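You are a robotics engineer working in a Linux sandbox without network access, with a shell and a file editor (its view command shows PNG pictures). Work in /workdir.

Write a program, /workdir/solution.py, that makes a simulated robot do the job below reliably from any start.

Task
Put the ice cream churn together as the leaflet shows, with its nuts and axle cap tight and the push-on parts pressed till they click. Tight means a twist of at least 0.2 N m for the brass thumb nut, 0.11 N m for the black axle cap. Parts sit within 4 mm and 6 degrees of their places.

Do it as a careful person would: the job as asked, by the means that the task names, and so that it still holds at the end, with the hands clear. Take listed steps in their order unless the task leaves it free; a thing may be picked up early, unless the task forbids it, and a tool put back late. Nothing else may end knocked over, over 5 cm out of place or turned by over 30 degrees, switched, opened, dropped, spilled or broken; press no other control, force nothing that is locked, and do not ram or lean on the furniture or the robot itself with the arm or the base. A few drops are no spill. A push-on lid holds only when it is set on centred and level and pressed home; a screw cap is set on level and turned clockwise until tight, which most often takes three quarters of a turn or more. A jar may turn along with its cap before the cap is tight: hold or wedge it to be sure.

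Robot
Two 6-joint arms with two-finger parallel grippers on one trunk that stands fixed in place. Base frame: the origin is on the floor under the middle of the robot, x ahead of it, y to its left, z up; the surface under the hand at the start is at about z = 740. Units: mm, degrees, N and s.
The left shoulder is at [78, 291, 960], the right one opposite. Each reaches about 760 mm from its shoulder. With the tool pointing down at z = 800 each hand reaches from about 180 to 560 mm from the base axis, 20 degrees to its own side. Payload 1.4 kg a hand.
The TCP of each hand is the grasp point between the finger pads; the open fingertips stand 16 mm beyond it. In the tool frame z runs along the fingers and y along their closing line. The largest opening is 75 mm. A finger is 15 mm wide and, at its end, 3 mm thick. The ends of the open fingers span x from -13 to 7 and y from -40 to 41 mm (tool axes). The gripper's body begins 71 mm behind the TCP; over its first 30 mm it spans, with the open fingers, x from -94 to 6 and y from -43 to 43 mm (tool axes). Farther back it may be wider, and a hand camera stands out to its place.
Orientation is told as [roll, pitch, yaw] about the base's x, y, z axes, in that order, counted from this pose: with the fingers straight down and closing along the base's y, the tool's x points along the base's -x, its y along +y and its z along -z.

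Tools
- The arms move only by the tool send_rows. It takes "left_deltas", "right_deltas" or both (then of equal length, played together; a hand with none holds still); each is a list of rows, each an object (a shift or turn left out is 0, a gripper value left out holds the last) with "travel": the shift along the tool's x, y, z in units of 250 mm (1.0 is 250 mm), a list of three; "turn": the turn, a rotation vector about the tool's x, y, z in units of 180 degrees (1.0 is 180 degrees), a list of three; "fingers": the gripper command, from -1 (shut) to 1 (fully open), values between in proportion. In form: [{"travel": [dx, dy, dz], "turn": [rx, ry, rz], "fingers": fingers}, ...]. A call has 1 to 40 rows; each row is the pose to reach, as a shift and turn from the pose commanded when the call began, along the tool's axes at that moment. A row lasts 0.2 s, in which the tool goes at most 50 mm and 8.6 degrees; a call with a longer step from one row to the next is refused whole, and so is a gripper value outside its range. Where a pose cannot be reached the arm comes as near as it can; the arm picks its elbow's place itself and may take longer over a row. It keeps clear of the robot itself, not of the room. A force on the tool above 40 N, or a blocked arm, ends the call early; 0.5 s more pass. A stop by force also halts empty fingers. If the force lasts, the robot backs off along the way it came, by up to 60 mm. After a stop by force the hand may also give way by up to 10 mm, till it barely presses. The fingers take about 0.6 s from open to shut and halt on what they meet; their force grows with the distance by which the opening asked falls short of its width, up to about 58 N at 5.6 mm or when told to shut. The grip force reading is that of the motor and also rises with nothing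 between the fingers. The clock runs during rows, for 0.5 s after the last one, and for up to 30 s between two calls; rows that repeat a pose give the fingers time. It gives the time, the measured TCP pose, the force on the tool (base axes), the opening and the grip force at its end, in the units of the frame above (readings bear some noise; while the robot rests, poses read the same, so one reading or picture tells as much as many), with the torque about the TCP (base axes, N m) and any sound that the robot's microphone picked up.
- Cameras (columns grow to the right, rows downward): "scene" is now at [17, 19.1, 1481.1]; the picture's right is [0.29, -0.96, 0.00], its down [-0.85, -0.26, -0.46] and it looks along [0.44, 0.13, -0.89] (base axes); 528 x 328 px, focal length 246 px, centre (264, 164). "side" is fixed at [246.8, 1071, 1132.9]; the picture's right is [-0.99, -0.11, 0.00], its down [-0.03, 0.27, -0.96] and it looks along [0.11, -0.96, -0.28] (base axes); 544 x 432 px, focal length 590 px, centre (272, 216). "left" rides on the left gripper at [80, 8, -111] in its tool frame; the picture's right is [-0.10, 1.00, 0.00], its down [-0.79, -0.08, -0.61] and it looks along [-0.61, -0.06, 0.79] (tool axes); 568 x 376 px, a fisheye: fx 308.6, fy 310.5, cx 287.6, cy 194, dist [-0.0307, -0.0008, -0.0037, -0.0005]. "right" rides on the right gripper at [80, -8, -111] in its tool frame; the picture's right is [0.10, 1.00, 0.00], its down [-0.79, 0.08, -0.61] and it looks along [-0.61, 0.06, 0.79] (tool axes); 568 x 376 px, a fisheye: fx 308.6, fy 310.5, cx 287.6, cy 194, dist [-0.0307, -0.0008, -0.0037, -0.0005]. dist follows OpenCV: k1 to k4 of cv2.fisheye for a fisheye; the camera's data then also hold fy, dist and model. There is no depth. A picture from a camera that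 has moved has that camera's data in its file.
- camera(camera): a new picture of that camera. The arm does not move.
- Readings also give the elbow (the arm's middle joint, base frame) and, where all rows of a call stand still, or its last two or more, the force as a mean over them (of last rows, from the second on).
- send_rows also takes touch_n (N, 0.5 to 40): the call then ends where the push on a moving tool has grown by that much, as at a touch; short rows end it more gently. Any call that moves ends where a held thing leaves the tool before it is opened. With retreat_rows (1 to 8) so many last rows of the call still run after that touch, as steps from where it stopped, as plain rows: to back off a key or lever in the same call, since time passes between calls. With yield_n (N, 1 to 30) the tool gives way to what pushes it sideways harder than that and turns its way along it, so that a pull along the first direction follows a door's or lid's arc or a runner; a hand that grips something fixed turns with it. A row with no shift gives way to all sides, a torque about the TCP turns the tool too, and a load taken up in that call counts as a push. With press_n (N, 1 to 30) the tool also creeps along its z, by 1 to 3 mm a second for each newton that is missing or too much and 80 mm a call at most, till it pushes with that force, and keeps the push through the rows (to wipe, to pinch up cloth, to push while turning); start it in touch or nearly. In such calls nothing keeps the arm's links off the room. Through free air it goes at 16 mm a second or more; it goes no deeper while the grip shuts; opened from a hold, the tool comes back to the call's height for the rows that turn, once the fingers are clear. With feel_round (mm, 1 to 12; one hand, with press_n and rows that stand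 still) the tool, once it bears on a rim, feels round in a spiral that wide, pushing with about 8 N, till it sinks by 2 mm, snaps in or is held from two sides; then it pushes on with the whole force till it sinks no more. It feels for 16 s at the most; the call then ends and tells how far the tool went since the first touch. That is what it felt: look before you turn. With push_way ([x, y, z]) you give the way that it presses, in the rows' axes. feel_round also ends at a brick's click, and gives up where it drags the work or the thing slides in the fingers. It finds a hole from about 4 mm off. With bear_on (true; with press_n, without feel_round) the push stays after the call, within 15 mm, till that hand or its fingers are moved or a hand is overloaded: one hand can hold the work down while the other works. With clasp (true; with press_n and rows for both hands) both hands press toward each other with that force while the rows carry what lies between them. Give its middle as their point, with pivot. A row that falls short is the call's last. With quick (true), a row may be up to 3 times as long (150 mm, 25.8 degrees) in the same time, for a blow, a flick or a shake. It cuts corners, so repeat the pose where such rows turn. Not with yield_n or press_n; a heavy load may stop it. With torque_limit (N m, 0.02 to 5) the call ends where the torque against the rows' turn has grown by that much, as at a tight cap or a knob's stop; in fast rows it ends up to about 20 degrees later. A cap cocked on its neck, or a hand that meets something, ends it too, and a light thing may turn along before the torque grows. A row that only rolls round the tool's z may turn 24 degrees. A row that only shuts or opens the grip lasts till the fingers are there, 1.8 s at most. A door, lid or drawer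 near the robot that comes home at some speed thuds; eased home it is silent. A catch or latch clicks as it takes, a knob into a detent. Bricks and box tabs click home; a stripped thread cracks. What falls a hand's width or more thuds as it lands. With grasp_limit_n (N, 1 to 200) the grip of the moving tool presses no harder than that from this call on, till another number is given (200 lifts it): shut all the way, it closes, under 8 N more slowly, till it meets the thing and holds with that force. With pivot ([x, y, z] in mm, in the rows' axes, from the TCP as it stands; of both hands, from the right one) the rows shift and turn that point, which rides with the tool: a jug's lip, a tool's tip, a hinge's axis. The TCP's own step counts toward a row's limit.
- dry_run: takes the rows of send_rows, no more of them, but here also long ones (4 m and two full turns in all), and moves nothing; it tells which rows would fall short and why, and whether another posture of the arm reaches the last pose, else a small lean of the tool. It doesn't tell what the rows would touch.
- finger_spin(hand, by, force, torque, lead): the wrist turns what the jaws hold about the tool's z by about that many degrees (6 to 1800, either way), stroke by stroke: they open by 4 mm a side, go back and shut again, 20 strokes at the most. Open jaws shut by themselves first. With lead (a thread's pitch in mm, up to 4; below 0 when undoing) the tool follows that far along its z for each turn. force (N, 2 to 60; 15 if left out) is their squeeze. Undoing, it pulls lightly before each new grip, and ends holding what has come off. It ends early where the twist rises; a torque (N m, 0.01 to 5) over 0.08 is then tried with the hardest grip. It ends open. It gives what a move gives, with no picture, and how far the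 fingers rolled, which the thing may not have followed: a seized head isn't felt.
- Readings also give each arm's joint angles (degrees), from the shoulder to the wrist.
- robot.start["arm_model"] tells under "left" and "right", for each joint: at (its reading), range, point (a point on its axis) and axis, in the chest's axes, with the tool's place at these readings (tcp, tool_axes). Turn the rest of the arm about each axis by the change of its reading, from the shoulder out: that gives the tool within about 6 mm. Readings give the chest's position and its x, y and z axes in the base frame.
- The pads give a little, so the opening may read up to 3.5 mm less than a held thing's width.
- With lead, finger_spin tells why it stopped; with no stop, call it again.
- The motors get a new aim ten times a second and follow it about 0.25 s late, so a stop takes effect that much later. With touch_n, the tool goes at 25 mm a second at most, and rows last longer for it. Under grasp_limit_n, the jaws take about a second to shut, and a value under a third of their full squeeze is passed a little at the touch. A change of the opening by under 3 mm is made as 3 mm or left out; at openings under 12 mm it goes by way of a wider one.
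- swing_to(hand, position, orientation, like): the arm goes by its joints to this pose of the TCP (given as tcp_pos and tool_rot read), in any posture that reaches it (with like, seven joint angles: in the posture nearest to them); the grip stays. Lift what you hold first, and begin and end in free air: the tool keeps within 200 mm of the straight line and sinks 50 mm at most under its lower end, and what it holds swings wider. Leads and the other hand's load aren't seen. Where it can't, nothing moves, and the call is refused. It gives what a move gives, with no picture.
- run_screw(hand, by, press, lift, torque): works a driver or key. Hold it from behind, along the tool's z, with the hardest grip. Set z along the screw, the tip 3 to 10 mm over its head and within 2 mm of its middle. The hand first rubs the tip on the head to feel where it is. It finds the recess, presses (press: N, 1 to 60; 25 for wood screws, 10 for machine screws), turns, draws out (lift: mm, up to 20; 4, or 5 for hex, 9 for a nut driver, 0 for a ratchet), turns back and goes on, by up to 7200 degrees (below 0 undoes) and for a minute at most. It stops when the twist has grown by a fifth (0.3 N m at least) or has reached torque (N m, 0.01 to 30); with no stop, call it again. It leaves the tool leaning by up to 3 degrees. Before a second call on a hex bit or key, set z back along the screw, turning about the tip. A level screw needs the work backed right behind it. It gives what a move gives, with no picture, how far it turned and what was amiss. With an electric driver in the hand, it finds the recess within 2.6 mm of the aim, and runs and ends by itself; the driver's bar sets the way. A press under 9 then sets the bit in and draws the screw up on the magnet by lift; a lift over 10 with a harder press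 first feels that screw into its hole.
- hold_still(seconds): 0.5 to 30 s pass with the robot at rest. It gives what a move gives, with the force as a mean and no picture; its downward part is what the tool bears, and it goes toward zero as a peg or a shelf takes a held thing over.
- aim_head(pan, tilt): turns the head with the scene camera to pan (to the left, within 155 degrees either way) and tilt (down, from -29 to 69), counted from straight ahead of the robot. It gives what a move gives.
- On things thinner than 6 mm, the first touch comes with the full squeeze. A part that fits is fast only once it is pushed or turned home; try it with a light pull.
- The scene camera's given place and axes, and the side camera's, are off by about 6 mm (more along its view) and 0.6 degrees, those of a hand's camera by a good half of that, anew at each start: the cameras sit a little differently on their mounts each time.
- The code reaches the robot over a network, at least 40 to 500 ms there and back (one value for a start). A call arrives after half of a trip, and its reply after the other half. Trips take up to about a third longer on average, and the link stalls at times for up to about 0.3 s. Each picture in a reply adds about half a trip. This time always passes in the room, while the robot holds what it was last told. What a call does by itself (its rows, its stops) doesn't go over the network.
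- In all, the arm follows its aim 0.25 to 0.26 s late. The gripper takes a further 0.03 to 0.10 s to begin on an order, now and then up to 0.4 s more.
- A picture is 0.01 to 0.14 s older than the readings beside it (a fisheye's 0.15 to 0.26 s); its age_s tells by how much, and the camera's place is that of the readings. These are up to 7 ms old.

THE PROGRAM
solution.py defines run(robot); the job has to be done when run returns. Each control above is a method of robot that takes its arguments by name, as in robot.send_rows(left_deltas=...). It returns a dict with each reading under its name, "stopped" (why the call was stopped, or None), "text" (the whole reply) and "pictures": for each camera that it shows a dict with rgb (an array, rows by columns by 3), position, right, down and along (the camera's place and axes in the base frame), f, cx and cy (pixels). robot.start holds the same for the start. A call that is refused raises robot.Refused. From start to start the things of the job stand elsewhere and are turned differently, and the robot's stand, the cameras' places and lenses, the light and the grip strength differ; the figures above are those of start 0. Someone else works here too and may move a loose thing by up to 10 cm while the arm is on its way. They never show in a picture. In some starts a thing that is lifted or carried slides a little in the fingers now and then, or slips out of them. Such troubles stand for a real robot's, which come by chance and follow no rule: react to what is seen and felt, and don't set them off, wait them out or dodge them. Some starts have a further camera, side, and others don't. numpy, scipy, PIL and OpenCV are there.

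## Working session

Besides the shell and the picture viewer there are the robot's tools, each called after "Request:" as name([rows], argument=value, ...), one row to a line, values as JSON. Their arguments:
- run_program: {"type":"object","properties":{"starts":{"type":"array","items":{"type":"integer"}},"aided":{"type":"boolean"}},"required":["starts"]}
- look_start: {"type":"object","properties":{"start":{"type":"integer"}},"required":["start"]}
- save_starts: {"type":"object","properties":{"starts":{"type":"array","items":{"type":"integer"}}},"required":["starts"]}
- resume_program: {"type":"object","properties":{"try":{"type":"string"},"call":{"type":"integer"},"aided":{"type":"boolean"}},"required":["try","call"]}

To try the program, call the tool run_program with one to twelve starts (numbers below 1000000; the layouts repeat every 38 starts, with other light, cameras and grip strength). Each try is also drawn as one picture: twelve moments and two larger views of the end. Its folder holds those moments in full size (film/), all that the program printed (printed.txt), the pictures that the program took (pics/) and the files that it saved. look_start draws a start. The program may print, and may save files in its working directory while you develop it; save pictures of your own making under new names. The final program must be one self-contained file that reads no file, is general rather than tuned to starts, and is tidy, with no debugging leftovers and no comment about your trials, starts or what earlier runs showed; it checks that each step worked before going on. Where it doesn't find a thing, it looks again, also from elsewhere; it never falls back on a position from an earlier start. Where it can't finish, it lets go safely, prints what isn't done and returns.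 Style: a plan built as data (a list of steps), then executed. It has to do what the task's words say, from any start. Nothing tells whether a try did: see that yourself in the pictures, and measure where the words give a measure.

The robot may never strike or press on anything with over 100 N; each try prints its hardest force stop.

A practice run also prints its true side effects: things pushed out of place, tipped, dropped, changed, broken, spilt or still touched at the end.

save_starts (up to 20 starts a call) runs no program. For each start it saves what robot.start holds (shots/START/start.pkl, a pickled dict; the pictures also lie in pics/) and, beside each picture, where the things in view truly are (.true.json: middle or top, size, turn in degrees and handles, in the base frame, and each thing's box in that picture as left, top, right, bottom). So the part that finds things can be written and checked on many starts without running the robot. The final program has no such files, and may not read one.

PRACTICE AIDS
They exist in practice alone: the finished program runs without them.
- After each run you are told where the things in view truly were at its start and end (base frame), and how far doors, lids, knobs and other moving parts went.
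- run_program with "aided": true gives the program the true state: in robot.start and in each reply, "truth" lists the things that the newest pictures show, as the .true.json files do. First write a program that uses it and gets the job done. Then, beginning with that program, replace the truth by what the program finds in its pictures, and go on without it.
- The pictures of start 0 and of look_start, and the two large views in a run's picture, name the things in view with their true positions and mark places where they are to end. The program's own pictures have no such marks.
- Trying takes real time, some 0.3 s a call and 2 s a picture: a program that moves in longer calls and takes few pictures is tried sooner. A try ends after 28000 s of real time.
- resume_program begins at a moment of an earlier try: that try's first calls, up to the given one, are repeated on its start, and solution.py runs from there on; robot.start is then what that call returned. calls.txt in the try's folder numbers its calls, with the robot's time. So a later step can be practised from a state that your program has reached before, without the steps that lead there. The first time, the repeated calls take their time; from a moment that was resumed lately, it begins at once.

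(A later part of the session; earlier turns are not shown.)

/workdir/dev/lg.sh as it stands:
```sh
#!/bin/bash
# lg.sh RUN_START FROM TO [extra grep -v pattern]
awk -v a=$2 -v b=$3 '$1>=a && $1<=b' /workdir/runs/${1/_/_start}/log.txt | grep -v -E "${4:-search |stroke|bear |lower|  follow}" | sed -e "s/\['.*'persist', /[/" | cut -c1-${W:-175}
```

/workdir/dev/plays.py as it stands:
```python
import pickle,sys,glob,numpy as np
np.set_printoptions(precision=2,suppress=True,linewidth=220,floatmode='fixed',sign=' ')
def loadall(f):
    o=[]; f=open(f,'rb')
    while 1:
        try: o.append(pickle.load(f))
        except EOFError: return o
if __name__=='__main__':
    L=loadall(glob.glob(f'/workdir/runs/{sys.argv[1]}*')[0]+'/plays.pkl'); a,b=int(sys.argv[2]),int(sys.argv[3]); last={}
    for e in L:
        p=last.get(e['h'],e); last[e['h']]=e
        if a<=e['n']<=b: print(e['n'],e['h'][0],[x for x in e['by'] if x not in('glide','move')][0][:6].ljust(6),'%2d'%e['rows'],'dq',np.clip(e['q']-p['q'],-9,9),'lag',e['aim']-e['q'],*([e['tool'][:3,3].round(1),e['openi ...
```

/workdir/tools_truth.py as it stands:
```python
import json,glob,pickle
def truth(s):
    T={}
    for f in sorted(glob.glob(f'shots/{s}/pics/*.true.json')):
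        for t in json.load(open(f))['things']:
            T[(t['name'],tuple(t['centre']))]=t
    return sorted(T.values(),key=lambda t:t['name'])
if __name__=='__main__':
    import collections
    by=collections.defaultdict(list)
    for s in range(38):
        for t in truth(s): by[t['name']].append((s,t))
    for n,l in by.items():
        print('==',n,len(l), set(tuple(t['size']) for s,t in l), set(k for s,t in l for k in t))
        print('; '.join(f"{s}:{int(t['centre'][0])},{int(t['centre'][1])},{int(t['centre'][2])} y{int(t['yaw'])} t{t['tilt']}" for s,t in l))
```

View /workdir/v/a.png

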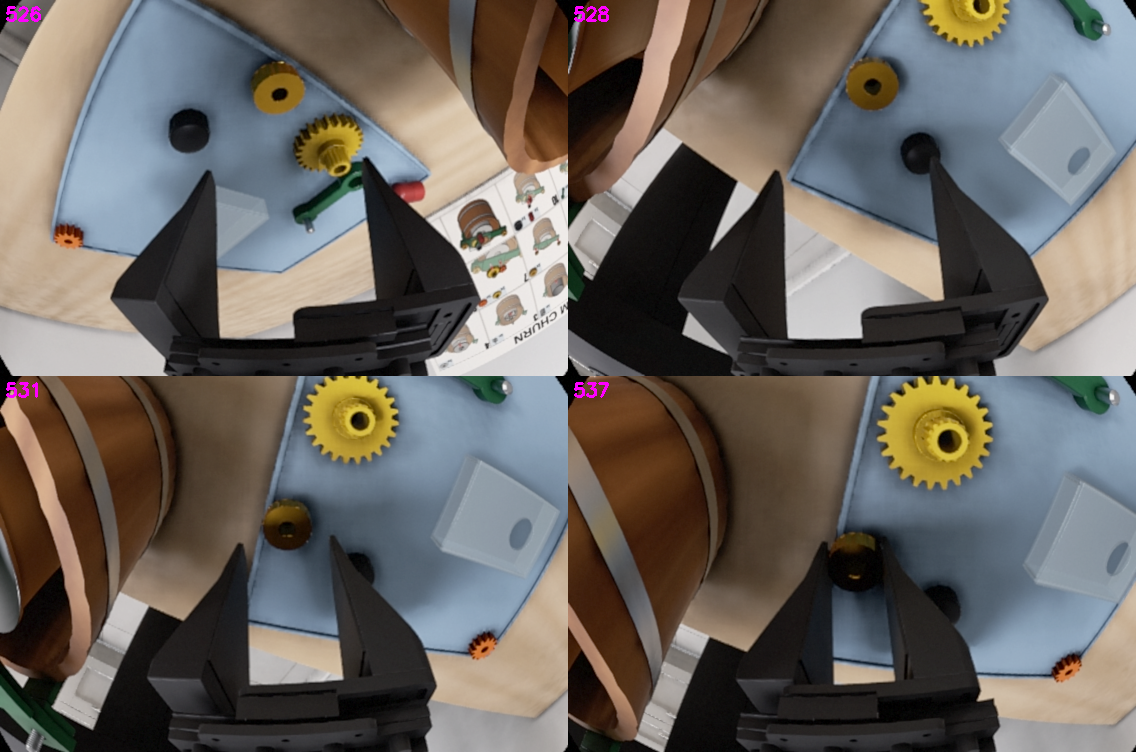

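```bash
cd /workdir && python3 dev/plays.py 034_start34 322 346 v | cut -c1-200; python3 - <<'E'
import sys; sys.path.insert(0,'/workdir')
from tools_truth import truth
for s in (0,1,4,7):
    print([(t['name'],t['size']) for t in truth(s) if 'board' in t['name']])
E
cat src/b_kin.py | sed -n 1,111p
```

```text
323 r lead    4 dq [ 0.64  1.09 -0.85  0.46  0.77  0.40] lag [ 0.28  0.66 -0.60  0.35  0.31  0.36] [ 417.50   74.60  916.80] 25.3
324 r lead   10 dq [ 0.16  1.33 -2.14 -0.15  0.05  0.00] lag [ 0.26 -0.05  0.51 -0.78  0.01  0.01] [ 421.30   80.60  915.90] 25.3
325 r lead    9 dq [-0.16 -0.62  2.02 -1.02 -0.55  0.07] lag [ 0.24 -0.73 -0.51  0.14 -0.24 -0.06] [ 417.70   80.80  912.00] 25.3
326 r lead    9 dq [ 0.01  0.02 -0.36  0.67  0.31 -0.04] lag [ 0.07 -0.17 -0.97  0.57  0.42  0.05] [ 417.30   79.10  913.20] 25.3
327 r lead    5 dq [ 0.09 -0.01 -0.81  0.63  0.25  0.02] lag [-0.01 -0.15 -0.34  0.03  0.22 -0.01] [ 417.20   79.30  916.80] 25.3
328 r lead    4 dq [-0.05 -0.02  0.17 -0.23 -0.09 -0.13] lag [ 0.13 -0.14  0.31 -0.76  0.46  0.14] [ 417.70   79.40  916.30] 25.3
329 r lead    9 dq [-0.07  0.88  0.02 -0.11 -0.12  0.02] lag [ 0.15  0.58 -0.11 -0.06  0.19 -0.01] [ 417.90   79.00  908.80] 25.3
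330 r bear    6 dq [ 0.05  0.15  0.65  0.05  0.01  0.03] lag [ 0.03  1.17  0.15  0.91  0.10  0.03] [ 415.80   77.30  904.40] 25.3
332 r relax   3 dq [ 0.03 -0.09 -0.01 -0.02  0.07  0.04] lag [ 0.05 -0.07 -0.08 -0.15 -0.00 -0.03] [ 416.30   76.60  905.50] 25.3
333 r lead    5 dq [-0.02 -1.22  0.53 -0.44 -0.09  0.03] lag [ 0.10 -0.82 -0.62  0.27  0.17 -0.03] [ 416.80   77.60  913.70] 25.3
334 r lead   18 dq [-0.04  4.66 -9.00  6.59  1.01 -1.04] lag [ 0.12  1.31 -2.15  1.34  0.23 -0.29] [ 417.90   75.60  916.80] 25.3
335 r lead    8 dq [ 0.03  0.72 -1.34  1.07 -0.07  0.44] lag [ 0.05  0.78 -1.00  0.46 -0.43  0.46] [ 416.10   75.40  916.20] 25.3
336 r lead    5 dq [-0.07  1.03 -0.63 -0.52 -0.28 -0.05] lag [ 0.15 -0.14 -0.55  0.43 -0.14  0.11] [ 418.00   77.80  910.40] 25.3
337 r lead    8 dq [-0.04 -0.49  0.81  0.31  0.02 -0.02] lag [ 0.12 -1.07 -0.27  0.63  0.01  0.07] [ 416.30   75.10  910.90] 25.3
338 r lead    7 dq [-0.06 -0.16 -1.19  0.91 -0.27 -0.01] lag [ 0.14 -1.10 -0.00 -0.18 -0.07  0.06] [ 415.60   75.20  917.20] 25.3
339 r lead   15 dq [ 0.02  0.34  1.17 -0.87  0.01 -0.06] lag [ 0.06  1.32 -1.36  0.74  0.07  0.11] [ 415.90   75.10  909.40] 25.3
340 r bear    5 dq [ 0.00  0.04  0.97 -1.09 -0.09  0.11] lag [ 0.08  1.38 -0.39  1.89  0.20 -0.04] [ 417.00   76.50  905.10] 25.3
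342 r relax   4 dq [-0.03 -0.07 -0.01 -0.01 -0.04 -0.01] lag [ 0.11 -0.18 -0.19 -0.12  0.12  0.07] [ 416.60   76.50  905.50] 25.3
343 r lead    6 dq [ 0.05 -0.15 -0.02  0.04  0.08  0.06] lag [ 0.03 -2.18 -0.17 -0.17 -0.00 -0.01] [ 416.50   76.80  906.80] 25.3
344 r relax   3 dq [-0.02 -0.09  0.53 -0.33 -0.01 -0.12] lag [ 0.10 -0.16 -0.72  0.20  0.09  0.18] [ 416.70   76.50  905.30] 25.3
345 r relax   2 dq [-0.01 -0.21  0.37 -0.23 -0.10  0.09] lag [ 0.10 -0.04 -0.56  0.10  0.18 -0.03] [ 416.60   76.60  905.60] 25.3
346 r relax   2 dq [ 0.00  0.00  0.00  0.00  0.00  0.00] lag [ 0.08 -0.25 -0.19 -0.13  0.08  0.06] [ 416.60   76.60  905.60] 25.3
[('blue gear board', [240.0, 300.0, 11.0]), ('grey can board', [240.0, 300.0, 15.0])]
[('blue gear board', [240.0, 300.0, 11.0]), ('grey can board', [240.0, 300.0, 15.0])]
[('blue gear board', [240.0, 300.0, 11.0]), ('grey can board', [240.0, 300.0, 15.0])]
[('blue gear board', [240.0, 300.0, 11.0]), ('grey can board', [240.0, 300.0, 15.0])]


# ---------------------------------------------------------------- the arms' geometry

SIDES = {"left": 1, "right": -1}
JOINT_RANGE = np.array([[-100, 100], [-40, 118], [24, 160], [-88, 88], [2, 178], [-118, 118.0]])
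WRIST_TO_TCP = np.array([44.0, 0.0, 166.3])


def links(side, q):
    """Poses of the six joints and of the tool."""
    q = np.moveaxis(np.asarray(q, float), -1, 0)
    steps = [at(60, 300 * side, 960) @ rz(-side * q[0]), at(20) @ ry(q[1]), at(z=264) @ ry(q[2]),
             at(-60, 0, 245) @ ry(q[3]), at(z=74) @ rx(-side * (q[4] - 90)), rz(-side * q[5]),
             pose(WRIST_TO_TCP)]
    return list(itertools.accumulate(steps, np.matmul))


def joints_for(side, tool):
    """Joint angles of a tool pose; NaN where it is too far away."""
    wrist = apply(tool, -WRIST_TO_TCP) - [60, 300 * side, 960]
    swing = heading(wrist)
    m = rz(-swing) @ tool
    pitch = np.arctan2(m[..., 0, 2], m[..., 2, 2]) % (2 * np.pi)
    out = norm(wrist[..., :2]) - 20 - 74 * np.sin(pitch)
    up = wrist[..., 2] - 74 * np.cos(pitch)
    forearm = np.hypot(60, 245)
    cosine = (out ** 2 + up ** 2 - 264 ** 2 - forearm ** 2) / (2 * 264 * forearm)
    bend = np.arccos(np.where(abs(cosine) <= 1, cosine, np.nan))
    q2 = np.arctan2(out, up) - np.arctan2(forearm * np.sin(bend), 264 + forearm * np.cos(bend))
    q3 = bend + np.arctan2(60, 245)
    q5 = np.pi / 2 + side * np.arcsin(np.clip(m[..., 1, 2], -1, 1))
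    q6 = -side * np.arctan2(m[..., 1, 0], m[..., 1, 1])
    return np.degrees(np.stack([np.radians(-side * swing), q2, q3, pitch - q2 - q3, q5, q6], -1))


def joint_margin(q):
    """Degrees to the nearest end of a joint's range; negative beyond it."""
    return np.nan_to_num(np.minimum(q - JOINT_RANGE[:, 0], JOINT_RANGE[:, 1] - q).min(-1), nan=-99.0)


def joint_axes(side, frames):
    return [sign * axis(f, i) for f, (sign, i)
            in zip(frames, [(-side, 2), (1, 1), (1, 1), (1, 1), (-side, 0), (-side, 2)])]


def joint_torques(side, frames, point, force, moment=np.zeros(3)):
    """What a force (N) at a point and a moment (N m) put on each joint."""
    return np.stack([dot(np.cross(point - origin(f), force) / 1000 + moment, a)
                     for f, a in zip(frames, joint_axes(side, frames))], -1)


def droop(side, q):
    """How far the links hang beyond what the motors read, by flex and play."""
    f = links(side, q)
    masses = [(1.2, (origin(f[1]) + origin(f[2])) / 2), (1.0, (origin(f[2]) + origin(f[3])) / 2),
              (0.45, apply(f[3], 52 * UP)), (0.4, apply(f[4], 26 * UP)), (0.6, apply(f[5], 4 * X + 86 * UP))]
    load = sum(joint_torques(side, f, centre, -9.81 * mass * UP) * (np.arange(6) <= link)
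               for link, (mass, centre) in enumerate(masses, 1))
    return load * [0, 0.035, 0, 0.3, 0.9, 0] + np.tanh(load / 0.03) * [0, 0, 0, 0.12, 0, 0]


def capped(turns):
    return turns / np.maximum(abs(turns).max(-1, keepdims=True) / 8.6, 1)


class Calibration:
    """How one arm and its camera truly stand, given what the motors read.

    `errors` holds six numbers each for the stand, the joints' zeros and the camera's mount. The stand makes
    up for the zeros, but only as far as a small turn of each joint can: an outstretched arm falls short of it.
    """

    USUAL = np.r_[0, 0, 2.8, 0, -0.9, 0, 0, 0.6, np.zeros(10)]
    SPREAD = np.array([1.5, 1.5, 1.5, 0.15, 0.35, 0.4, 0.8, 0.7, 0.5, 4, 2.5, 2.5, 0.3, 0.3, 0.4, 0.15, 0.15, 0.15])
    READY = np.array([0, 5, 95, 80, 90, 0.0])
    SHOULDER_PLAY = 0.15

    def __init__(self, side, mount, errors=USUAL):
        self.side, self.given_mount, self.errors = side, mount, errors
        self.zeros = errors[6:12]
        self.mount = twist(errors[12:]) @ mount
        read, true = origin(links(side, [self.READY, self.READY + self.zeros])[-1])
        self.stand = pose(read) @ twist(errors[:6]) @ rz(side * self.zeros[0]) @ pose(-true)

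    def changed(self, by):
        return Calibration(self.side, self.given_mount, self.errors + by)

    def true_joints(self, q, swing=0):
        """`swing` is the sign of the shoulder's last move, which sets its play."""
        q = q + self.zeros - np.multiply.outer(swing * self.SHOULDER_PLAY, np.eye(6)[0])
        q = q + droop(self.side, q)
        frames = links(self.side, q)
        moves = [np.concatenate([np.radians(np.cross(origin(frame), way)), way], -1)
                 for frame, way in zip(frames, joint_axes(self.side, frames))]
        return q + capped(np.linalg.inv(np.stack(moves, -1)) @ untwist(self.stand))

    def tool(self, q, swing=0):
        return links(self.side, self.true_joints(q, swing))[-1]

    def rough_joints(self, tool):
        """What the motors would read at a pose, to about a degree; NaN where the arm would be straight."""
        true = joints_for(self.side, tool)
        q = true - self.zeros - capped(true - joints_for(self.side, inv(self.stand) @ tool))
        return np.where(true[..., 2:3] > JOINT_RANGE[2, 0] + 2, q, np.nan)

    def joints(self, tool, swing=0):
        q = true = joints_for(self.side, tool)
        for _ in range(6):
            q = q + true - self.true_joints(q, swing)
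        return q
```

```bash
cd /workdir && grep -n "!!" runs/034_start22/log.txt | cut -c1-170 | head -12;  dev/lg.sh 034_22 405 481 "stroke|bear |lower" | head -50
```

```text
44: 112   253 !! trouble the left arm was stopped: stopped in row 5 (left hand): the held thing left the tool; the commanded pose is now the measured one ['approach', 'go
117: 308   672 !! trouble the left arm was stopped: stopped in row 7 (left hand): the held thing left the tool; the commanded pose is now the measured one ['fetch', 'pick
166: 437   977 !! trouble the fingers did not get to the nut ['persist', 'carry_out', 'fetch', 'pick', 'take_hold']
182: 481  1078 !! trouble the right arm was stopped: out of reach ['run', 'entries', 'poke', 'relax', 'glide', '_logplay', 'play']
184: 481  1078 !! trouble a pose is out of reach ['run', 'run', 'persist', 'recover', 'free_hands', 'relax', 'glide']
186: 481  1078 !! trouble a pose is out of reach ['run', 'run', 'persist', 'recover', 'free_hands', 'relax', 'glide']
188: 481  1078 !! trouble a pose is out of reach ['run', 'run', 'persist', 'recover', 'free_hands', 'relax', 'glide']
190: 481  1078 !! trouble a pose is out of reach ['run', 'run', 'persist', 'recover', 'free_hands', 'relax', 'glide']
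191: 481  1078 !! trouble the nut could not be fitted ['_run_module_as_main', '_run_code', '<module>', 'run', 'run', 'persist']
192: 481  1078 !! trouble a pose is out of reach ['_run_module_as_main', '_run_code', '<module>', 'run', 'run', 'free_hands', 'relax', 'glide']
 414   895  churn 0.55 pail (380.0 5.3 814.6 y18 t0.3 m0.60) T(382 5 815 y18 t0) bridge (379.0 5.7 894.5 y19 t0.2 m0.51) T(381 6 895 y19 t0)
 414   895 == 4 nut cpu 52
 414   895  plan right cost 3.3 hold (0, 0, 9) tilt 25 direct
 421   914    search nut 0.28 [ 343. -233.  757.] 
 421   914  inspect nut (342.8 -233.2 757.4 y6 t0.5 m0.57) T(345 -232 755 y-84 t0)
 421   914  plan right cost 3.3 hold (0, 0, 9) tilt 25 direct
 437   977 !! trouble the fingers did not get to the nut ['persist', 'carry_out', 'fetch', 'pick', 'take_hold']
 437   977  recover
 437   977  release None
 447   996  churn 0.49 pail (379.5 4.8 815.4 y19 t0.2 m0.51) T(382 5 815 y18 t0) bridge (378.4 5.4 895.2 y19 t0.2 m0.43) T(381 6 895 y19 t0)
 447   996 == 4 nut cpu 54
 447   996  plan right cost 3.3 hold (0, 0, 9) tilt 25 direct
 454  1016    search nut 0.41 [ 343. -232.  757.] 
 454  1016  inspect nut (343.2 -232.1 757.4 y15 t0.2 m0.53) T(346 -231 755 y-83 t0)
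 454  1016  plan right cost 3.4 hold (0, 0, 9) tilt 25 direct
 465  1039  hold nut (343.3 -232.1 757.4 y15 t0.4 m0.55) T(348 -230 756 y-85 t0) lock 0.54 off [ 0.98 -2.71  1.89] 25.6
 467  1042  picked [ 0.6  0.   1.6  0.3 -0.9 -0.3] far 2.0 m 0.47
 467  1042 == fit nut cpu 54
 470  1049  approach nut (467.9 33.1 910.9 y108 t1.1 m0.50) T(470 33 909 y5 t0) drift [ 0.4  1.   0.1 -0.1 -0.1 -0.2] q [39. 52. 44. 64. 97. 21.]
 479  1075   poke aim [ 3.9 -0.   0. ] got [15.5  3.  -5.2  0.4] tilt 1.1 m 0.52/0.49 T(481 42 893 y5 t2)
 480  1077       said ["right hand out of reach, approached as far as the arm can: row 3 (row 3: the arm can't take that pose from this posture; short by 10.0 mm and 1.0 degre
 481  1078 !! trouble the right arm was stopped: out of reach ['run', 'entries', 'poke', 'relax', 'glide', '_logplay', 'play']
 481  1078  recover
 481  1078 !! trouble a pose is out of reach ['recover', 'free_hands', 'relax', 'glide']
 481  1078  recover
 481  1078 !! trouble a pose is out of reach ['recover', 'free_hands', 'relax', 'glide']
 481  1078  recover
 481  1078 !! trouble a pose is out of reach ['recover', 'free_hands', 'relax', 'glide']
 481  1078  recover
 481  1078 !! trouble a pose is out of reach ['recover', 'free_hands', 'relax', 'glide']
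 481  1078 !! trouble the nut could not be fitted ['_run_module_as_main', '_run_code', '<module>', 'run', 'run', 'persist']
 481  1078 !! trouble a pose is out of reach ['_run_module_as_main', '_run_code', '<module>', 'run', 'run', 'free_hands', 'relax', 'glide']
 481  1078 END cpu 55
```

```bash
cd /workdir && cat dev/plays.py; cat > dev/pq.py <<'E'
import sys,numpy as np
from plays import loadall
np.set_printoptions(precision=1,suppress=True,linewidth=200)
for e in loadall(f'/workdir/runs/{sys.argv[1].replace("_","_start")}/plays.pkl'):
    if int(sys.argv[2])<=e['n']<=int(sys.argv[3]): print(e['n'],e['h'][0],'/'.join(b[:6] for b in e['by'][1:4]),e['rows'],'q',e['q'],'lag',e['aim']-e['q'],e['tool'][:3,3],'F',e['force'],e['opening'])
E
cd dev; python3 pq.py 034_22 422 437; python3 pq.py 034_22 467 481; grep cal ../runs/034_start{22,34,27}/log.txt; python3 pq.py 034_34 322 343
```

```text
import pickle,sys,glob,numpy as np
np.set_printoptions(precision=2,suppress=True,linewidth=220,floatmode='fixed',sign=' ')
def loadall(f):
    o=[]; f=open(f,'rb')
    while 1:
        try: o.append(pickle.load(f))
        except EOFError: return o
if __name__=='__main__':
    L=loadall(glob.glob(f'/workdir/runs/{sys.argv[1]}*')[0]+'/plays.pkl'); a,b=int(sys.argv[2]),int(sys.argv[3]); last={}
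    for e in L:
        p=last.get(e['h'],e); last[e['h']]=e
        if a<=e['n']<=b: print(e['n'],e['h'][0],[x for x in e['by'] if x not in('glide','move')][0][:6].ljust(6),'%2d'%e['rows'],'dq',np.clip(e['q']-p['q'],-9,9),'lag',e['aim']-e['q'],*([e['tool'][:3,3].round(1),e['opening']] if len(sys.argv)>4 else []))
422 r take_h/g/pick 2 q [  22.6   14.5  133.5   11.2  115.1   58.4] lag [ 1.8  0.2  2.6 -0.7  1.1  1.6] [ 376.9 -204.2  814.8] F [0.1, 0.7, 0.8] 42.0
423 r lead/move/go 20 q [  2.7  17.6 128.8  29.1  64.4 -74.3] lag [ 0.5 -0.5  3.0 -1.5  0.1  0.3] [ 350.4 -252.2  802.4] F [-2.0, 0.9, 0.0] 42.0
425 r lead/slide/take_h 7 q [  5.2  21.4 129.8  23.6  64.8 -72.2] lag [ 1.3  1.3  4.0 -4.3  0.7  0.7] [ 352.1 -241.2  782.2] F [-1.2, -2.4, 8.1] 42.1
427 r lead/move/settle 28 q [  5.5  21.7 129.2  23.1  64.8 -72.2] lag [ 1.3  1.0  4.5 -3.8 -0.1  0.7] [ 356.8 -239.0  782.7] F [0.7, -2.5, 10.1] 42.0
429 r lead/move/settle 32 q [  5.7  21.8 129.1  22.4  64.8 -72.2] lag [ 1.2  1.1  4.9 -3.3 -0.3  0.9] [ 360.3 -237.4  783.1] F [1.4, -2.4, 11.0] 41.9
431 r lead/move/settle 36 q [  5.5  21.8 129.5  21.1  64.2 -71.6] lag [ 0.8  1.2  4.6 -2.1 -0.2  0.5] [ 361.5 -234.9  782.1] F [1.4, -2.2, 9.9] 41.9
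433 r lead/move/settle 37 q [  5.4  21.9 129.5  21.0  64.2 -71.6] lag [ 0.7  1.3  4.8 -2.3  1.1  0.5] [ 361.8 -235.3  781.9] F [0.4, -1.5, 11.4] 41.9
435 r lead/move/settle 37 q [  5.3  22.1 129.2  21.5  63.8 -71.8] lag [ 0.7  1.3  5.3 -2.9  0.8  0.3] [ 362.1 -234.9  782.1] F [0.5, -1.1, 12.7] 41.9
437 r lead/move/settle 37 q [  5.5  21.9 129.3  21.2  64.0 -71.8] lag [ 1.3  1.6  5.3 -2.8  1.1  0.4] [ 362.3 -235.9  782.2] F [1.1, -2.1, 13.2] 41.9
467 r lead/rise/pick 7 q [  18.3   22.1  121.9   39.2  114.2   95.5] lag [ 1.0 -1.5  2.5 -0.6  0.7  1.0] [ 354.2 -227.1  802.9] F [0.1, 1.2, -1.8] 25.6
469 r lead/move/go 24 q [ 39.2  52.1  43.5  64.3  97.1  21.1] lag [ 1.4 -1.2  5.7 -2.5  0.5  1.0] [ 464.7   31.1  922.9] F [-3.2, -2.9, -1.1] 25.3
471 r lead/slide/lower 5 q [ 39.4  55.3  37.2  67.3  96.8  20.7] lag [ 1.3 -2.2  7.0 -3.4 -0.1  0.6] [ 467.5   38.6  924.4] F [-1.1, -1.3, 0.7] 25.3
472 r lead/move/settle 18 q [ 39.2  56.0  37.4  67.1  97.1  20.4] lag [ 1.1 -3.9  7.8 -4.1  1.0  1.1] [ 467.0   38.4  917.2] F [0.7, 1.3, -1.1] 25.3
473 r lead/move/settle 10 q [ 38.7  55.5  38.6  66.4  96.6  20.4] lag [ 0.7 -3.5  6.8 -3.6 -0.0  0.8] [ 468.7   35.2  916.4] F [3.8, 4.0, -0.4] 25.3
474 r lead/move/settle 9 q [ 38.8  55.5  38.1  66.5  96.4  20.5] lag [ 0.9 -3.7  7.4 -3.9 -0.2  1.4] [ 468.5   37.2  918.3] F [4.1, 3.4, 0.4] 25.3
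475 r lead/move/settle 10 q [ 38.9  55.6  37.6  66.7  96.5  20.5] lag [ 1.0 -4.0  8.1 -4.2  0.8  0.9] [ 469.3   37.8  920.2] F [3.8, 2.9, 0.0] 25.3
476 r lead/move/settle 12 q [ 38.9  55.6  37.9  66.3  96.7  20.4] lag [ 1.0 -4.2  8.0 -4.0  0.7  0.9] [ 469.9   37.9  918.5] F [1.4, 1.1, -1.6] 25.3
477 r lead/poke/g 15 q [ 39.0  60.5  30.8  69.4  96.7  20.5] lag [ 0.9 -3.6  9.8 -5.1  0.3  0.8] [ 474.3   41.8  908.0] F [-3.3, -3.1, -1.6] 25.3
478 r bear/g/poke 8 q [ 39.5  63.7  24.5  73.9  96.8  20.6] lag [ 0.5 -2.2 11.0 -5.2  0.3  0.6] [ 478.3   37.9  905.7] F [-2.4, -2.2, 3.9] 25.3
481 r relax/poke/g 5 q [ 39.0   nan   nan   nan  96.5  20.2] lag [ 0.1  nan  nan  nan  0.1  0.1] [ nan  nan  nan] F [-1.1, -1.1, 0.6] 25.3
../runs/034_start22/log.txt:  58   111    cal [-2.1  1.   2.9  0.2 -0.8 -0.1 -0.6  0.6 -0.   3.7  0.9  1.7  0.4  0.2  0.1  0.1  0.1 -0. ]
../runs/034_start22/log.txt:  58   111    cal [-1.5 -0.6  4.  -0.1 -0.1  0.3 -1.  -0.4 -0.  -2.6  1.3 -1.3  0.4  0.  -0.6  0.1 -0.1 -0. ]
../runs/034_start34/log.txt:  57    85    cal [-0.2  1.   2.9  0.  -1.1 -0.7  0.   0.6  0.6 -1.7  2.6  2.   0.3  0.3  0.1  0.   0.1 -0.1]
../runs/034_start34/log.txt:  57    85    cal [-1.9 -1.8  2.9 -0.2 -1.1  0.5 -0.1  0.6  0.3  3.8  1.8  2.1  0.3  0.1 -0.2  0.1 -0.2 -0. ]
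../runs/034_start27/log.txt:  57    96    cal [-0.5  1.4  2.7  0.  -1.1 -0.  -0.2  0.7  0.8 -2.6  0.4  0.2  0.3  0.3 -0.   0.   0.2 -0. ]
../runs/034_start27/log.txt:  57    96    cal [-0.5 -0.4  3.7 -0.1 -0.6  0.4  0.   0.2  0.3 -1.6  1.6 -1.   0.4  0.1 -0.3  0.1 -0.1 -0. ]
../runs/034_start27/log.txt: 949  1965 Traceback (most recent call last):
323 r lead/slide/lower 4 q [ 46.6  51.8  42.4  63.8  82.2 -17.7] lag [ 0.3  0.7 -0.6  0.4  0.3  0.4] [ 417.5   74.6  916.8] F [-2.8, -3.5, -1.4] 25.3
324 r lead/move/settle 10 q [ 46.8  53.1  40.3  63.7  82.2 -17.7] lag [ 0.3 -0.0  0.5 -0.8  0.0  0.0] [ 421.3   80.6  915.9] F [0.6, 0.6, 1.1] 25.3
325 r lead/move/settle 9 q [ 46.6  52.5  42.3  62.6  81.7 -17.6] lag [ 0.2 -0.7 -0.5  0.1 -0.2 -0.1] [ 417.7   80.8  912.0] F [5.1, 5.4, 1.5] 25.3
326 r lead/move/settle 9 q [ 46.6  52.5  41.9  63.3  82.0 -17.7] lag [ 0.1 -0.2 -1.0  0.6  0.4  0.0] [ 417.3   79.1  913.2] F [-2.1, -2.2, -2.3] 25.3
327 r lead/move/settle 5 q [ 46.7  52.5  41.1  63.9  82.2 -17.7] lag [-0.0 -0.1 -0.3  0.0  0.2 -0.0] [ 417.2   79.3  916.8] F [3.4, 3.7, 1.3] 25.3
328 r lead/move/settle 4 q [ 46.7  52.5  41.3  63.7  82.1 -17.8] lag [ 0.1 -0.1  0.3 -0.8  0.5  0.1] [ 417.7   79.4  916.3] F [-0.9, -1.8, -1.1] 25.3
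329 r lead/poke/g 9 q [ 46.6  53.3  41.3  63.6  82.0 -17.8] lag [ 0.1  0.6 -0.1 -0.1  0.2 -0.0] [ 417.9   79.0  908.8] F [0.2, 0.7, 0.3] 25.3
330 r bear/g/poke 6 q [ 46.7  53.5  42.0  63.6  82.0 -17.7] lag [ 0.0  1.2  0.1  0.9  0.1  0.0] [ 415.8   77.3  904.4] F [3.1, 2.8, 5.1] 25.3
332 r relax/poke/g 3 q [ 46.7  53.4  41.9  63.6  82.1 -17.7] lag [ 0.1 -0.1 -0.1 -0.1 -0.0 -0.0] [ 416.3   76.6  905.5] F [1.1, 1.3, 2.1] 25.3
333 r lead/poke/g 5 q [ 46.7  52.2  42.5  63.2  82.0 -17.7] lag [ 0.1 -0.8 -0.6  0.3  0.2 -0.0] [ 416.8   77.6  913.7] F [4.9, 4.5, 1.0] 25.3
334 r lead/move/settle 18 q [ 46.6  56.8  32.6  69.8  83.0 -18.7] lag [ 0.1  1.3 -2.2  1.3  0.2 -0.3] [ 417.9   75.6  916.8] F [-1.9, -2.1, -0.3] 25.3
335 r lead/move/settle 8 q [ 46.7  57.6  31.2  70.8  83.0 -18.3] lag [ 0.0  0.8 -1.0  0.5 -0.4  0.5] [ 416.1   75.4  916.2] F [-0.6, -0.4, -1.8] 25.3
336 r lead/move/settle 5 q [ 46.6  58.6  30.6  70.3  82.7 -18.3] lag [ 0.2 -0.1 -0.5  0.4 -0.1  0.1] [ 418.0   77.8  910.4] F [3.0, 4.2, 2.7] 25.3
337 r lead/move/settle 8 q [ 46.6  58.1  31.4  70.6  82.7 -18.3] lag [ 0.1 -1.1 -0.3  0.6  0.0  0.1] [ 416.3   75.1  910.9] F [2.4, 2.8, -0.3] 25.3
338 r lead/move/settle 7 q [ 46.5  57.9  30.2  71.5  82.4 -18.3] lag [ 0.1 -1.1 -0.0 -0.2 -0.1  0.1] [ 415.6   75.2  917.2] F [3.0, 3.1, 0.9] 25.3
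339 r lead/poke/g 15 q [ 46.5  58.3  31.4  70.7  82.4 -18.4] lag [ 0.1  1.3 -1.4  0.7  0.1  0.1] [ 415.9   75.1  909.4] F [-0.5, -1.0, -0.7] 25.3
340 r bear/g/poke 5 q [ 46.5  58.3  32.4  69.6  82.3 -18.3] lag [ 0.1  1.4 -0.4  1.9  0.2 -0.0] [ 417.0   76.5  905.1] F [2.4, 4.0, 4.0] 25.3
342 r relax/poke/g 4 q [ 46.5  58.2  32.4  69.6  82.3 -18.3] lag [ 0.1 -0.2 -0.2 -0.1  0.1  0.1] [ 416.6   76.5  905.5] F [2.5, 2.0, 1.7] 25.3
343 r lead/poke/g 6 q [ 46.5  58.1  32.4  69.6  82.4 -18.2] lag [ 0.0 -2.2 -0.2 -0.2 -0.0 -0.0] [ 416.5   76.8  906.8] F [3.8, 3.7, -1.7] 25.3
```

```bash
cd /workdir && grep -n "!!\|said" runs/034_start27/log.txt | cut -c1-200 | head -20;  dev/lg.sh 034_27 200 290 "stroke|bear |search" | head -30
```

```text
88: 249   507 !! trouble the lid is stuck ['run', 'persist', 'carry_out', 'run', 'lower']
138: 397   799 !! trouble the fingers did not get to the nut ['persist', 'carry_out', 'fetch', 'pick', 'take_hold']
148: 423   853 !! trouble the fingers did not get to the nut ['persist', 'carry_out', 'fetch', 'pick', 'take_hold']
197: 662  1396 !! trouble the fingers did not get to the nut ['persist', 'carry_out', 'fetch', 'pick', 'take_hold']
243: 873  1822       said ['heard: snap']
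273: 941  1951       said ['stopped in row 6 (right hand): the held thing left the tool; the commanded pose is now the measured one']
274: 942  1952 !! trouble the right arm was stopped: stopped in row 6 (right hand): the held thing left the tool; the commanded pose is now the measured one ['fetch', 'pick', 'rise', 'lead', 'glide', 
276: 944  1955 !! trouble the cover sits badly in the fingers ['run', 'persist', 'recover', 'free_hands', 'set_aside', 'put_down', 'easiest']
277: 944  1955 !! trouble the cover sits badly in the fingers ['run', 'persist', 'recover', 'free_hands', 'set_aside', 'put_down', 'easiest']
278: 944  1955 !! trouble there is no place for the cover ['<module>', 'run', 'run', 'persist', 'recover', 'free_hands', 'set_aside']
 201   412   poke aim [ 0.9 -0.6 -0.3] got [  0.8  -0.2 -96.4  -0.6] tilt 0.7 m 0.51/0.53 T(381 -4 824 y89 t0)
 204   415  release dasher (380.8 -3.4 823.8 y-91 t0.6 m0.49) T(381 -4 824 y89 t0)
 214   434  churn 0.55 pail (379.4 -3.0 815.2 y14 t0.2 m0.58) T(380 -4 815 y-165 t0) dasher (379.7 -2.5 824.8 y-90 t0.2 m0.55) T(381 -4 824 y89 t0)
 214   434 == 2 lid cpu 32
 214   434  plan left cost 1.8 hold (0, 0, 16.5) tilt 15 direct
 220   444  inspect lid (463.2 282.7 761.0 y-0 t0.2 m0.67) T(466 281 759 y-92 t0)
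 220   444  plan left cost 1.8 hold (0, 0, 16.5) tilt 15 direct
 228   459  hold lid (463.2 282.7 760.9 y-0 t0.2 m0.67) T(466 281 759 y-92 t0) lock 0.62 off [ 0.18 -0.17  0.43] 24.9
 230   462  picked [ 0.2  0.3  0.5 -0.1 -0.1  0.1] far -0.3 m 0.56
 230   462 == fit lid cpu 33
 232   466  approach lid (375.9 1.6 914.9 y-46 t1.5 m0.55) T(376 0 913 y-137 t1) drift [-0.1 -2.6  0.4  0.  -0.   0.4] q [42. 35. 69. 64. 88. -3.]
 233   468   lower 6.0 [-1.7 -1.9  5.4 -0.1]
 241   484   poke aim [ 0.3 -0.1  0. ] got [-6.4 -0.6 -4.3  0. ] tilt 1.5 m 0.59/0.53 T(377 2 901 y-137 t1)
 249   507 !! trouble the lid is stuck ['carry_out', 'run', 'lower']
 249   507  recover
 256   521  release lid (357.2 564.6 753.7 y15 t0.3 m0.47) T(360 563 751 y-77 t0)
 268   544  churn 0.58 pail (379.7 -3.1 815.3 y14 t0.3 m0.60) T(380 -4 815 y-165 t0)
 268   544 == 2 lid cpu 34
 268   544  plan left cost 2.0 hold (0, 0, 16.5) tilt 15 direct
 275   559  inspect lid (357.5 566.1 753.6 y7 t0.1 m0.66) T(360 566 751 y-76 t0)
 275   559  plan left cost 1.9 hold (0, 0, 16.5) tilt 10 direct
 283   575  hold lid (357.5 566.2 753.5 y7 t0.2 m0.64) T(362 567 751 y-76 t0) lock 0.52 off [0.7  1.87 1.6 ] 24.6
 285   578  picked [ 0.6  0.1  1.5 -0.5  0.3  0.1] far -0.5 m 0.54
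 285   578 == fit lid cpu 35
 288   586  approach lid (380.6 -1.9 916.1 y-150 t0.4 m0.51) T(380 -3 915 y127 t0) drift [-0.4  0.1  0.4 -0.1  0.1  0. ] q [42. 41. 60. 71. 91. 12.]
 289   588   lower 6.0 [-0.9  0.4  8.5  0.2]
```

```bash
cd /workdir && grep -n "!!\|said\|== 3" runs/034_start30/log.txt | cut -c1-100 | head -20;  dev/lg.sh 034_30 225 400 "stroke|bear |search" | head -34
```

```text
88: 241   445 == 3 bridge cpu 34
112: 385   684 !! trouble the bridge does not go on ['run', 'run', 'persist', 'carry_out', 'run', 'e
117: 401   709 == 3 bridge cpu 40
141: 539   933 !! trouble the bridge does not go on ['run', 'run', 'persist', 'carry_out', 'run', 'e
146: 555   961 == 3 bridge cpu 46
170: 691  1186 !! trouble the bridge does not go on ['run', 'run', 'persist', 'carry_out', 'run', 'e
175: 707  1214 == 3 bridge cpu 51
199: 837  1419 !! trouble the bridge does not go on ['run', 'run', 'persist', 'carry_out', 'run', 'e
204: 853  1446 == 3 bridge cpu 56
228: 997  1689 !! trouble the bridge does not go on ['run', 'run', 'persist', 'carry_out', 'run', 'e
233:1013  1716 == 3 bridge cpu 62
257:1158  1955 !! trouble the bridge does not go on ['run', 'run', 'persist', 'carry_out', 'run', 'e
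258:1158  1955 !! trouble the bridge could not be fitted ['_run_module_as_main', '_run_code', '<modu
 230   425  release lid (306.3 167.6 855.6 y-62 t0.6 m0.55) T(307 167 855 y-150 t0)
 241   445  churn 0.37 pail (305.3 167.6 814.7 y74 t0.2 m0.35) T(307 167 815 y-112 t0) lid (305.9 167.6 856.2 y-62 t0.2 m0.67) T(307 167 855 y-150 t0)
 241   445 == 3 bridge cpu 34
 241   445  plan left cost 1.4 hold (10, 0, 8.5) tilt 0 direct
 248   460  inspect bridge (281.6 542.5 780.6 y-93 t0.2 m0.56) T(283 541 780 y-93 t0)
 248   460  plan left cost 1.4 hold (10, 0, 8.5) tilt 0 direct
 256   472  hold bridge (281.5 542.6 780.4 y-93 t0.1 m0.56) T(283 541 780 y-93 t0) lock 0.52 off [-0.06 -0.22  0.74] 53.9
 258   474  picked [-0.8  0.1  0.2 -0.7 -0.4  0. ] far -0.1 m 0.49
 258   474 == fit bridge cpu 35
 261   484  approach bridge (302.9 166.0 926.4 y74 t1.1 m0.56) T(304 166 927 y74 t1) drift [-0.1 -0.8  0.7  0.1  0.   0. ] q [ 37.   3. 114.  59.  88. -71.]
 262   486   lower 6.0 [-1.5  1.3  6.4 -0.3]
 270   498   poke aim [-0.  -0.3  0. ] got [-0.5 -1.   0.  -0.4] tilt 0.2 m 0.54/0.55 T(308 167 915 y74 t0)
 280   515   poke aim [-0.2  0.2  0.1] got [-1.5  0.5  0.  -0.2] tilt 0.3 m 0.57/0.55 T(306 166 915 y74 t1)
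 287   526   poke aim [ 0.7 -0.3  0.2] got [-0.5  0.6  0.1  0.2] tilt 0.1 m 0.55/0.54 T(306 167 915 y74 t1)
 293   535   poke aim [1.5 0.3 0.1] got [1.5 0.4 0.1 0.1] tilt 0.4 m 0.54/0.52 T(307 169 915 y74 t1)
 303   551   poke aim [-1.3  0.  -0. ] got [-2.2  0.9  0.2  0. ] tilt 0.0 m 0.54/0.54 T(306 165 915 y74 t1)
 312   566   poke aim [ 0.4  0.3 -0.2] got [-0.4  0.6  0.2 -0.4] tilt 0.1 m 0.55/0.52 T(306 167 915 y73 t1)
 322   582   poke aim [ 0.3 -0.5 -0.1] got [ 0.4 -0.6  0.2 -0. ] tilt 0.3 m 0.55/0.50 T(308 167 915 y74 t1)
 331   598   poke aim [-1.6 -0.8  0.1] got [-2.1 -1.   0.2 -0.1] tilt 0.5 m 0.55/0.54 T(307 165 915 y73 t0)
 341   614   poke aim [1.8 0.1 0.2] got [1.9 0.4 0.4 0. ] tilt 0.3 m 0.54/0.54 T(307 169 915 y74 t1)
 351   630   poke aim [-0.3  1.4  0.3] got [-1.1  2.5  0.4  0.5] tilt 0.8 m 0.54/0.50 T(305 166 915 y74 t1)
 361   645   poke aim [ 2.1 -0.5 -0.1] got [ 1.6 -0.2  0.4 -0.4] tilt 0.2 m 0.56/0.51 T(308 169 915 y73 t0)
 371   661   poke aim [ 0.1 -1.6  0.2] got [-1.1 -1.4  0.5  0.3] tilt 0.2 m 0.57/0.53 T(308 166 915 y74 t0)
 377   671   poke aim [-2.2  0.1  0.2] got [-1.8 -0.3  0.5  0.2] tilt 0.2 m 0.58/0.53 T(307 165 915 y74 t0)
 385   684   poke aim [0.7 1.4 0.2] got [-1.   1.6  0.5  0.2] tilt 0.4 m 0.57/0.51 T(305 166 915 y74 t1)
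 385   684 !! trouble the bridge does not go on ['carry_out', 'run', 'entries']
 385   684  recover
 391   694  release bridge (480.6 282.2 764.8 y135 t0.4 m0.62) T(483 281 765 y135 t0)
```

```bash
cd /workdir/dev; python3 pq.py 034_27 231 249; ./lg.sh 034_27 375 460 "stroke|bear |search|churn|recover|release" | head -30;  python3 pq.py 034_27 388 397; ./lg.sh 034_27 640 700 "stroke|bear |search|churn|recover|release" | head -12; ./lg.sh 034_27 920 950 "stroke|bear |search|churn|recover|release" | head -12
```

```text
231 l lead/move/go 18 q [42.2 35.3 69.0 63.7 87.9 -2.9] lag [-0.2 -0.0  0.9 -0.5 -0.2 -0.1] [ 375.9    5.0  930.2] F [0.5, -1.1, 0.8] 24.9
233 l lead/slide/lower 5 q [42.5 34.9 70.3 61.5 88.2 -2.5] lag [ 0.1 -0.9  0.5 -0.6  0.3  0.3] [375.4  -0.4 926.5] F [0.9, -0.3, -0.3] 24.9
234 l lead/move/settle 8 q [42.5 34.3 71.9 60.0 88.5 -2.5] lag [ 0.1 -0.9  0.0 -0.4  0.5  0.0] [ 376.0    0.2  924.3] F [2.8, -1.9, 0.0] 24.9
235 l lead/move/settle 8 q [42.4 34.3 71.4 60.5 88.4 -2.6] lag [ 0.1 -0.5 -0.9  0.2  0.2  0.1] [ 376.1    0.5  926.0] F [0.4, -0.5, -1.0] 24.9
236 l lead/move/settle 7 q [42.4 34.3 71.5 59.7 88.3 -2.5] lag [ 0.1 -0.4 -0.2 -0.2  0.1 -0.0] [378.4  -1.4 925.7] F [1.0, -1.6, 0.5] 24.9
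237 l lead/move/settle 5 q [42.4 34.3 71.6 59.7 88.2 -2.6] lag [ 0.0 -0.3 -1.2  0.8 -0.3  0.1] [377.9  -1.5 925.9] F [-0.9, 0.8, -2.0] 24.9
238 l lead/move/settle 6 q [42.4 34.4 71.0 60.3 88.3 -2.6] lag [ 0.1 -0.5 -0.8  0.3  0.4 -0.0] [378.0  -0.8 927.6] F [-0.8, 0.4, -1.3] 24.9
239 l lead/poke/g 11 q [42.5 34.7 71.3 60.2 88.4 -2.6] lag [-0.1  1.1 -0.4  0.2  0.0  0.0] [376.8  -0.7 923.8] F [-1.1, -0.2, 0.2] 24.9
240 l bear/g/poke 5 q [42.4 35.1 72.2 60.4 88.4 -2.6] lag [ 0.1  0.5  0.1  0.3  0.2  0.0] [ 373.3    3.3  916.6] F [-1.5, 0.5, -0.6] 24.9
242 l lead/slide/lower 7 q [42.6 33.6 75.5 56.7 88.3 -2.3] lag [ 0.3  2.1  2.4 -3.6 -0.4  0.2] [ 374.6    1.1  913.8] F [0.9, 0.4, 11.4] 24.9
243 l lead/slide/lower 10 q [42.4 33.1 76.4 55.8 88.2 -2.5] lag [-0.1  2.7  2.0 -3.4 -0.3 -0.3] [ 373.8    0.7  913.2] F [0.2, 0.2, 11.6] 24.9
244 l lead/slide/lower 11 q [42.3 32.8 77.0 55.2 88.2 -2.4] lag [-0.2  3.1  1.5 -2.9 -0.3  0.2] [ 374.5    1.3  913.2] F [0.3, -0.1, 12.1] 24.9
245 l lead/slide/lower 11 q [42.3 32.8 77.0 55.2 88.2 -2.4] lag [-0.3  3.0  1.5 -2.8  0.4 -0.3] [ 374.7    1.3  913.0] F [-2.7, 1.5, 9.1] 24.9
246 l lead/slide/lower 11 q [42.2 32.7 77.1 55.0 88.1 -2.4] lag [-0.2  3.1  1.4 -2.7 -0.1 -0.3] [ 374.7    1.2  912.9] F [-2.3, 2.5, 9.1] 24.9
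247 l lead/slide/lower 11 q [42.4 32.7 77.1 54.9 88.1 -2.6] lag [ 0.2  3.1  1.4 -2.7  0.5 -0.2] [ 375.6    1.6  913.1] F [-2.4, 2.5, 10.0] 24.9
248 l lead/slide/lower 11 q [42.6 32.7 77.1 54.9 88.3 -2.5] lag [ 0.3  3.1  1.3 -2.6  0.3  0.4] [ 375.1    1.1  913.0] F [-2.7, 3.1, 9.9] 24.9
249 l lead/slide/lower 11 q [42.4 32.7 77.2 54.8 88.2 -2.3] lag [-0.1  3.1  1.3 -2.5 -0.2  0.2] [374.5  -0.1 912.9] F [-0.9, 1.0, 9.8] 24.9
 378   754 == 4 nut cpu 40
 378   754  plan right cost 3.1 hold (0, 0, 13) tilt 20 direct
 386   771  inspect nut (328.3 -250.1 749.3 y0 t0.7 m0.43) T(330 -249 747 y158 t0)
 386   771  plan right cost 3.2 hold (0, 0, 13) tilt 20 direct
 397   799 !! trouble the fingers did not get to the nut ['persist', 'carry_out', 'fetch', 'pick', 'take_hold']
 407   815 == 4 nut cpu 41
 407   815  plan right cost 3.4 hold (0, 0, 9) tilt 20 direct
 413   825  inspect nut (328.7 -250.0 749.4 y2 t0.7 m0.34) T(330 -249 747 y158 t0)
 413   825  plan right cost 3.2 hold (0, 0, 13) tilt 20 direct
 423   853 !! trouble the fingers did not get to the nut ['persist', 'carry_out', 'fetch', 'pick', 'take_hold']
 434   873 == 4 nut cpu 43
 434   873  plan right cost 3.5 hold (0, 0, 13) tilt 20 direct
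 440   883  inspect nut (327.7 -250.6 750.1 y2 t0.6 m0.49) T(330 -249 747 y158 t0)
 440   883  plan right cost 3.4 hold (0, 0, 13) tilt 20 direct
 452   910  hold nut (327.7 -250.1 749.7 y2 t0.5 m0.46) T(336 -243 748 y147 t0) lock 0.33 off [ 0.94 -6.25  1.87] 25.5
 454   913  picked [-0.2 -0.   1.   1.5 -1.4 -0.9] far 1.8 m 0.35
 454   913 == fit nut cpu 44
 456   917     follow [-0.1  0.1  0.1 -0.5  2.2  0.4] m 0.54
 456   917  approach nut (467.3 1.6 893.4 y73 t5.3 m0.54) T(469 4 891 y-140 t6) drift [ 0.8 -3.1  0.5  0.2  0.1  0.6] q [36. 55. 40. 71. 89.  9.]
 457   920   lower 6.0 [  3.4 -16.6  -5.9  -1.2]
389 r lead/move/go 23 q [  15.4   14.5  135.7   25.8  106.8   75.1] lag [-0.0  0.7  0.2 -0.3  0.3  0.3] [ 316.9 -235.1  791.6] F [0.2, 0.5, -0.2] 41.7
391 r lead/slide/take_h 5 q [  13.3   19.7  136.5   19.3  107.1   73.4] lag [-0.6  2.0  0.4 -1.9  0.5 -0.3] [ 322.9 -245.9  768.0] F [-2.2, 1.2, 8.6] 41.4
392 r lead/move/settle 12 q [  13.2   19.8  136.4   19.3  106.9   73.3] lag [-0.5  1.9  0.1 -2.2  0.3  0.2] [ 323.2 -245.8  767.9] F [-5.2, -0.6, 10.1] 41.4
393 r lead/move/settle 10 q [  13.3   19.8  136.4   19.3  107.0   73.3] lag [-0.2  2.1 -0.1 -2.1  0.9  0.1] [ 323.2 -245.7  767.9] F [-3.3, 0.0, 9.4] 41.4
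394 r lead/move/settle 10 q [  13.1   19.9  136.2   19.4  107.0   73.2] lag [-0.6  2.2  0.1 -2.5  0.8  0.2] [ 323.4 -246.0  767.9] F [-3.8, 0.3, 10.4] 41.4
395 r lead/move/settle 10 q [  13.2   20.0  136.0   19.8  107.0   73.4] lag [-0.2  2.2  0.2 -2.8  1.2  0.5] [ 323.4 -245.9  768.0] F [-4.6, -0.1, 11.8] 41.4
396 r lead/move/settle 11 q [  13.1   20.0  136.0   19.7  107.0   73.1] lag [-0.7  2.4  0.8 -3.1  1.1  0.3] [ 323.5 -246.5  768.0] F [-3.7, 1.5, 11.0] 41.4
397 r lead/move/settle 10 q [  13.1   20.0  136.1   19.6  107.1   73.3] lag [-0.3  2.6  0.9 -3.1  1.3  0.7] [ 323.6 -246.4  767.8] F [-3.7, 0.5, 14.4] 41.4
 644  1346 == 5 nut cpu 47
 644  1346  plan right cost 3.7 hold (0, 0, 13) tilt 25 direct
 652  1364  inspect nut (582.1 -454.5 752.9 y-6 t23.1 m0.38) T(584 -454 750 y98 t25)
 652  1364  plan right cost 3.2 hold (0, 0, 9) tilt 20 direct
 662  1396 !! trouble the fingers did not get to the nut ['persist', 'carry_out', 'fetch', 'pick', 'take_hold']
 672  1413 == 5 nut cpu 49
 672  1413  plan right cost 3.9 hold (0, 0, 13) tilt 25 direct
 679  1428  inspect nut (583.2 -454.0 752.6 y8 t24.6 m0.40) T(584 -454 750 y98 t25)
 679  1428  plan right cost 3.8 hold (0, 0, 13) tilt 25 direct
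 690  1456  hold nut (583.2 -454.1 752.6 y8 t24.6 m0.43) T(586 -454 750 y102 t24) lock 0.39 off [ 0.43 -1.63 -0.65] 25.2
 692  1459  picked [ 0.3  0.1 -0.9  1.1 -0.9 -0.9] far 2.3 m 0.34
 692  1459 == fit nut cpu 49
 927  1924 == 8 cover cpu 57
 927  1924  plan right cost 2.2 hold (0, 0, 12) tilt 15 direct
 933  1936  inspect cover (464.2 -336.3 758.3 y-98 t1.3 m0.31) T(465 -336 757 y-98 t0)
 933  1936  plan right cost 2.2 hold (0, 0, 12) tilt 15 direct
 939  1948  hold cover (464.2 -336.5 758.4 y-98 t0.9 m0.34) T(465 -336 758 y-98 t0) lock 0.38 off [-0.23  0.06 -0.56] 59.7
 941  1951       said ['stopped in row 6 (right hand): the held thing left the tool; the commanded pose is now the measured one']
 942  1952 !! trouble the right arm was stopped: stopped in row 6 (right hand): the held thing left the tool; the commanded pose is now the measured one ['fetch', 'pick', 'ris
 949  1965 Traceback (most recent call last):
 949  1965 END cpu 58
```

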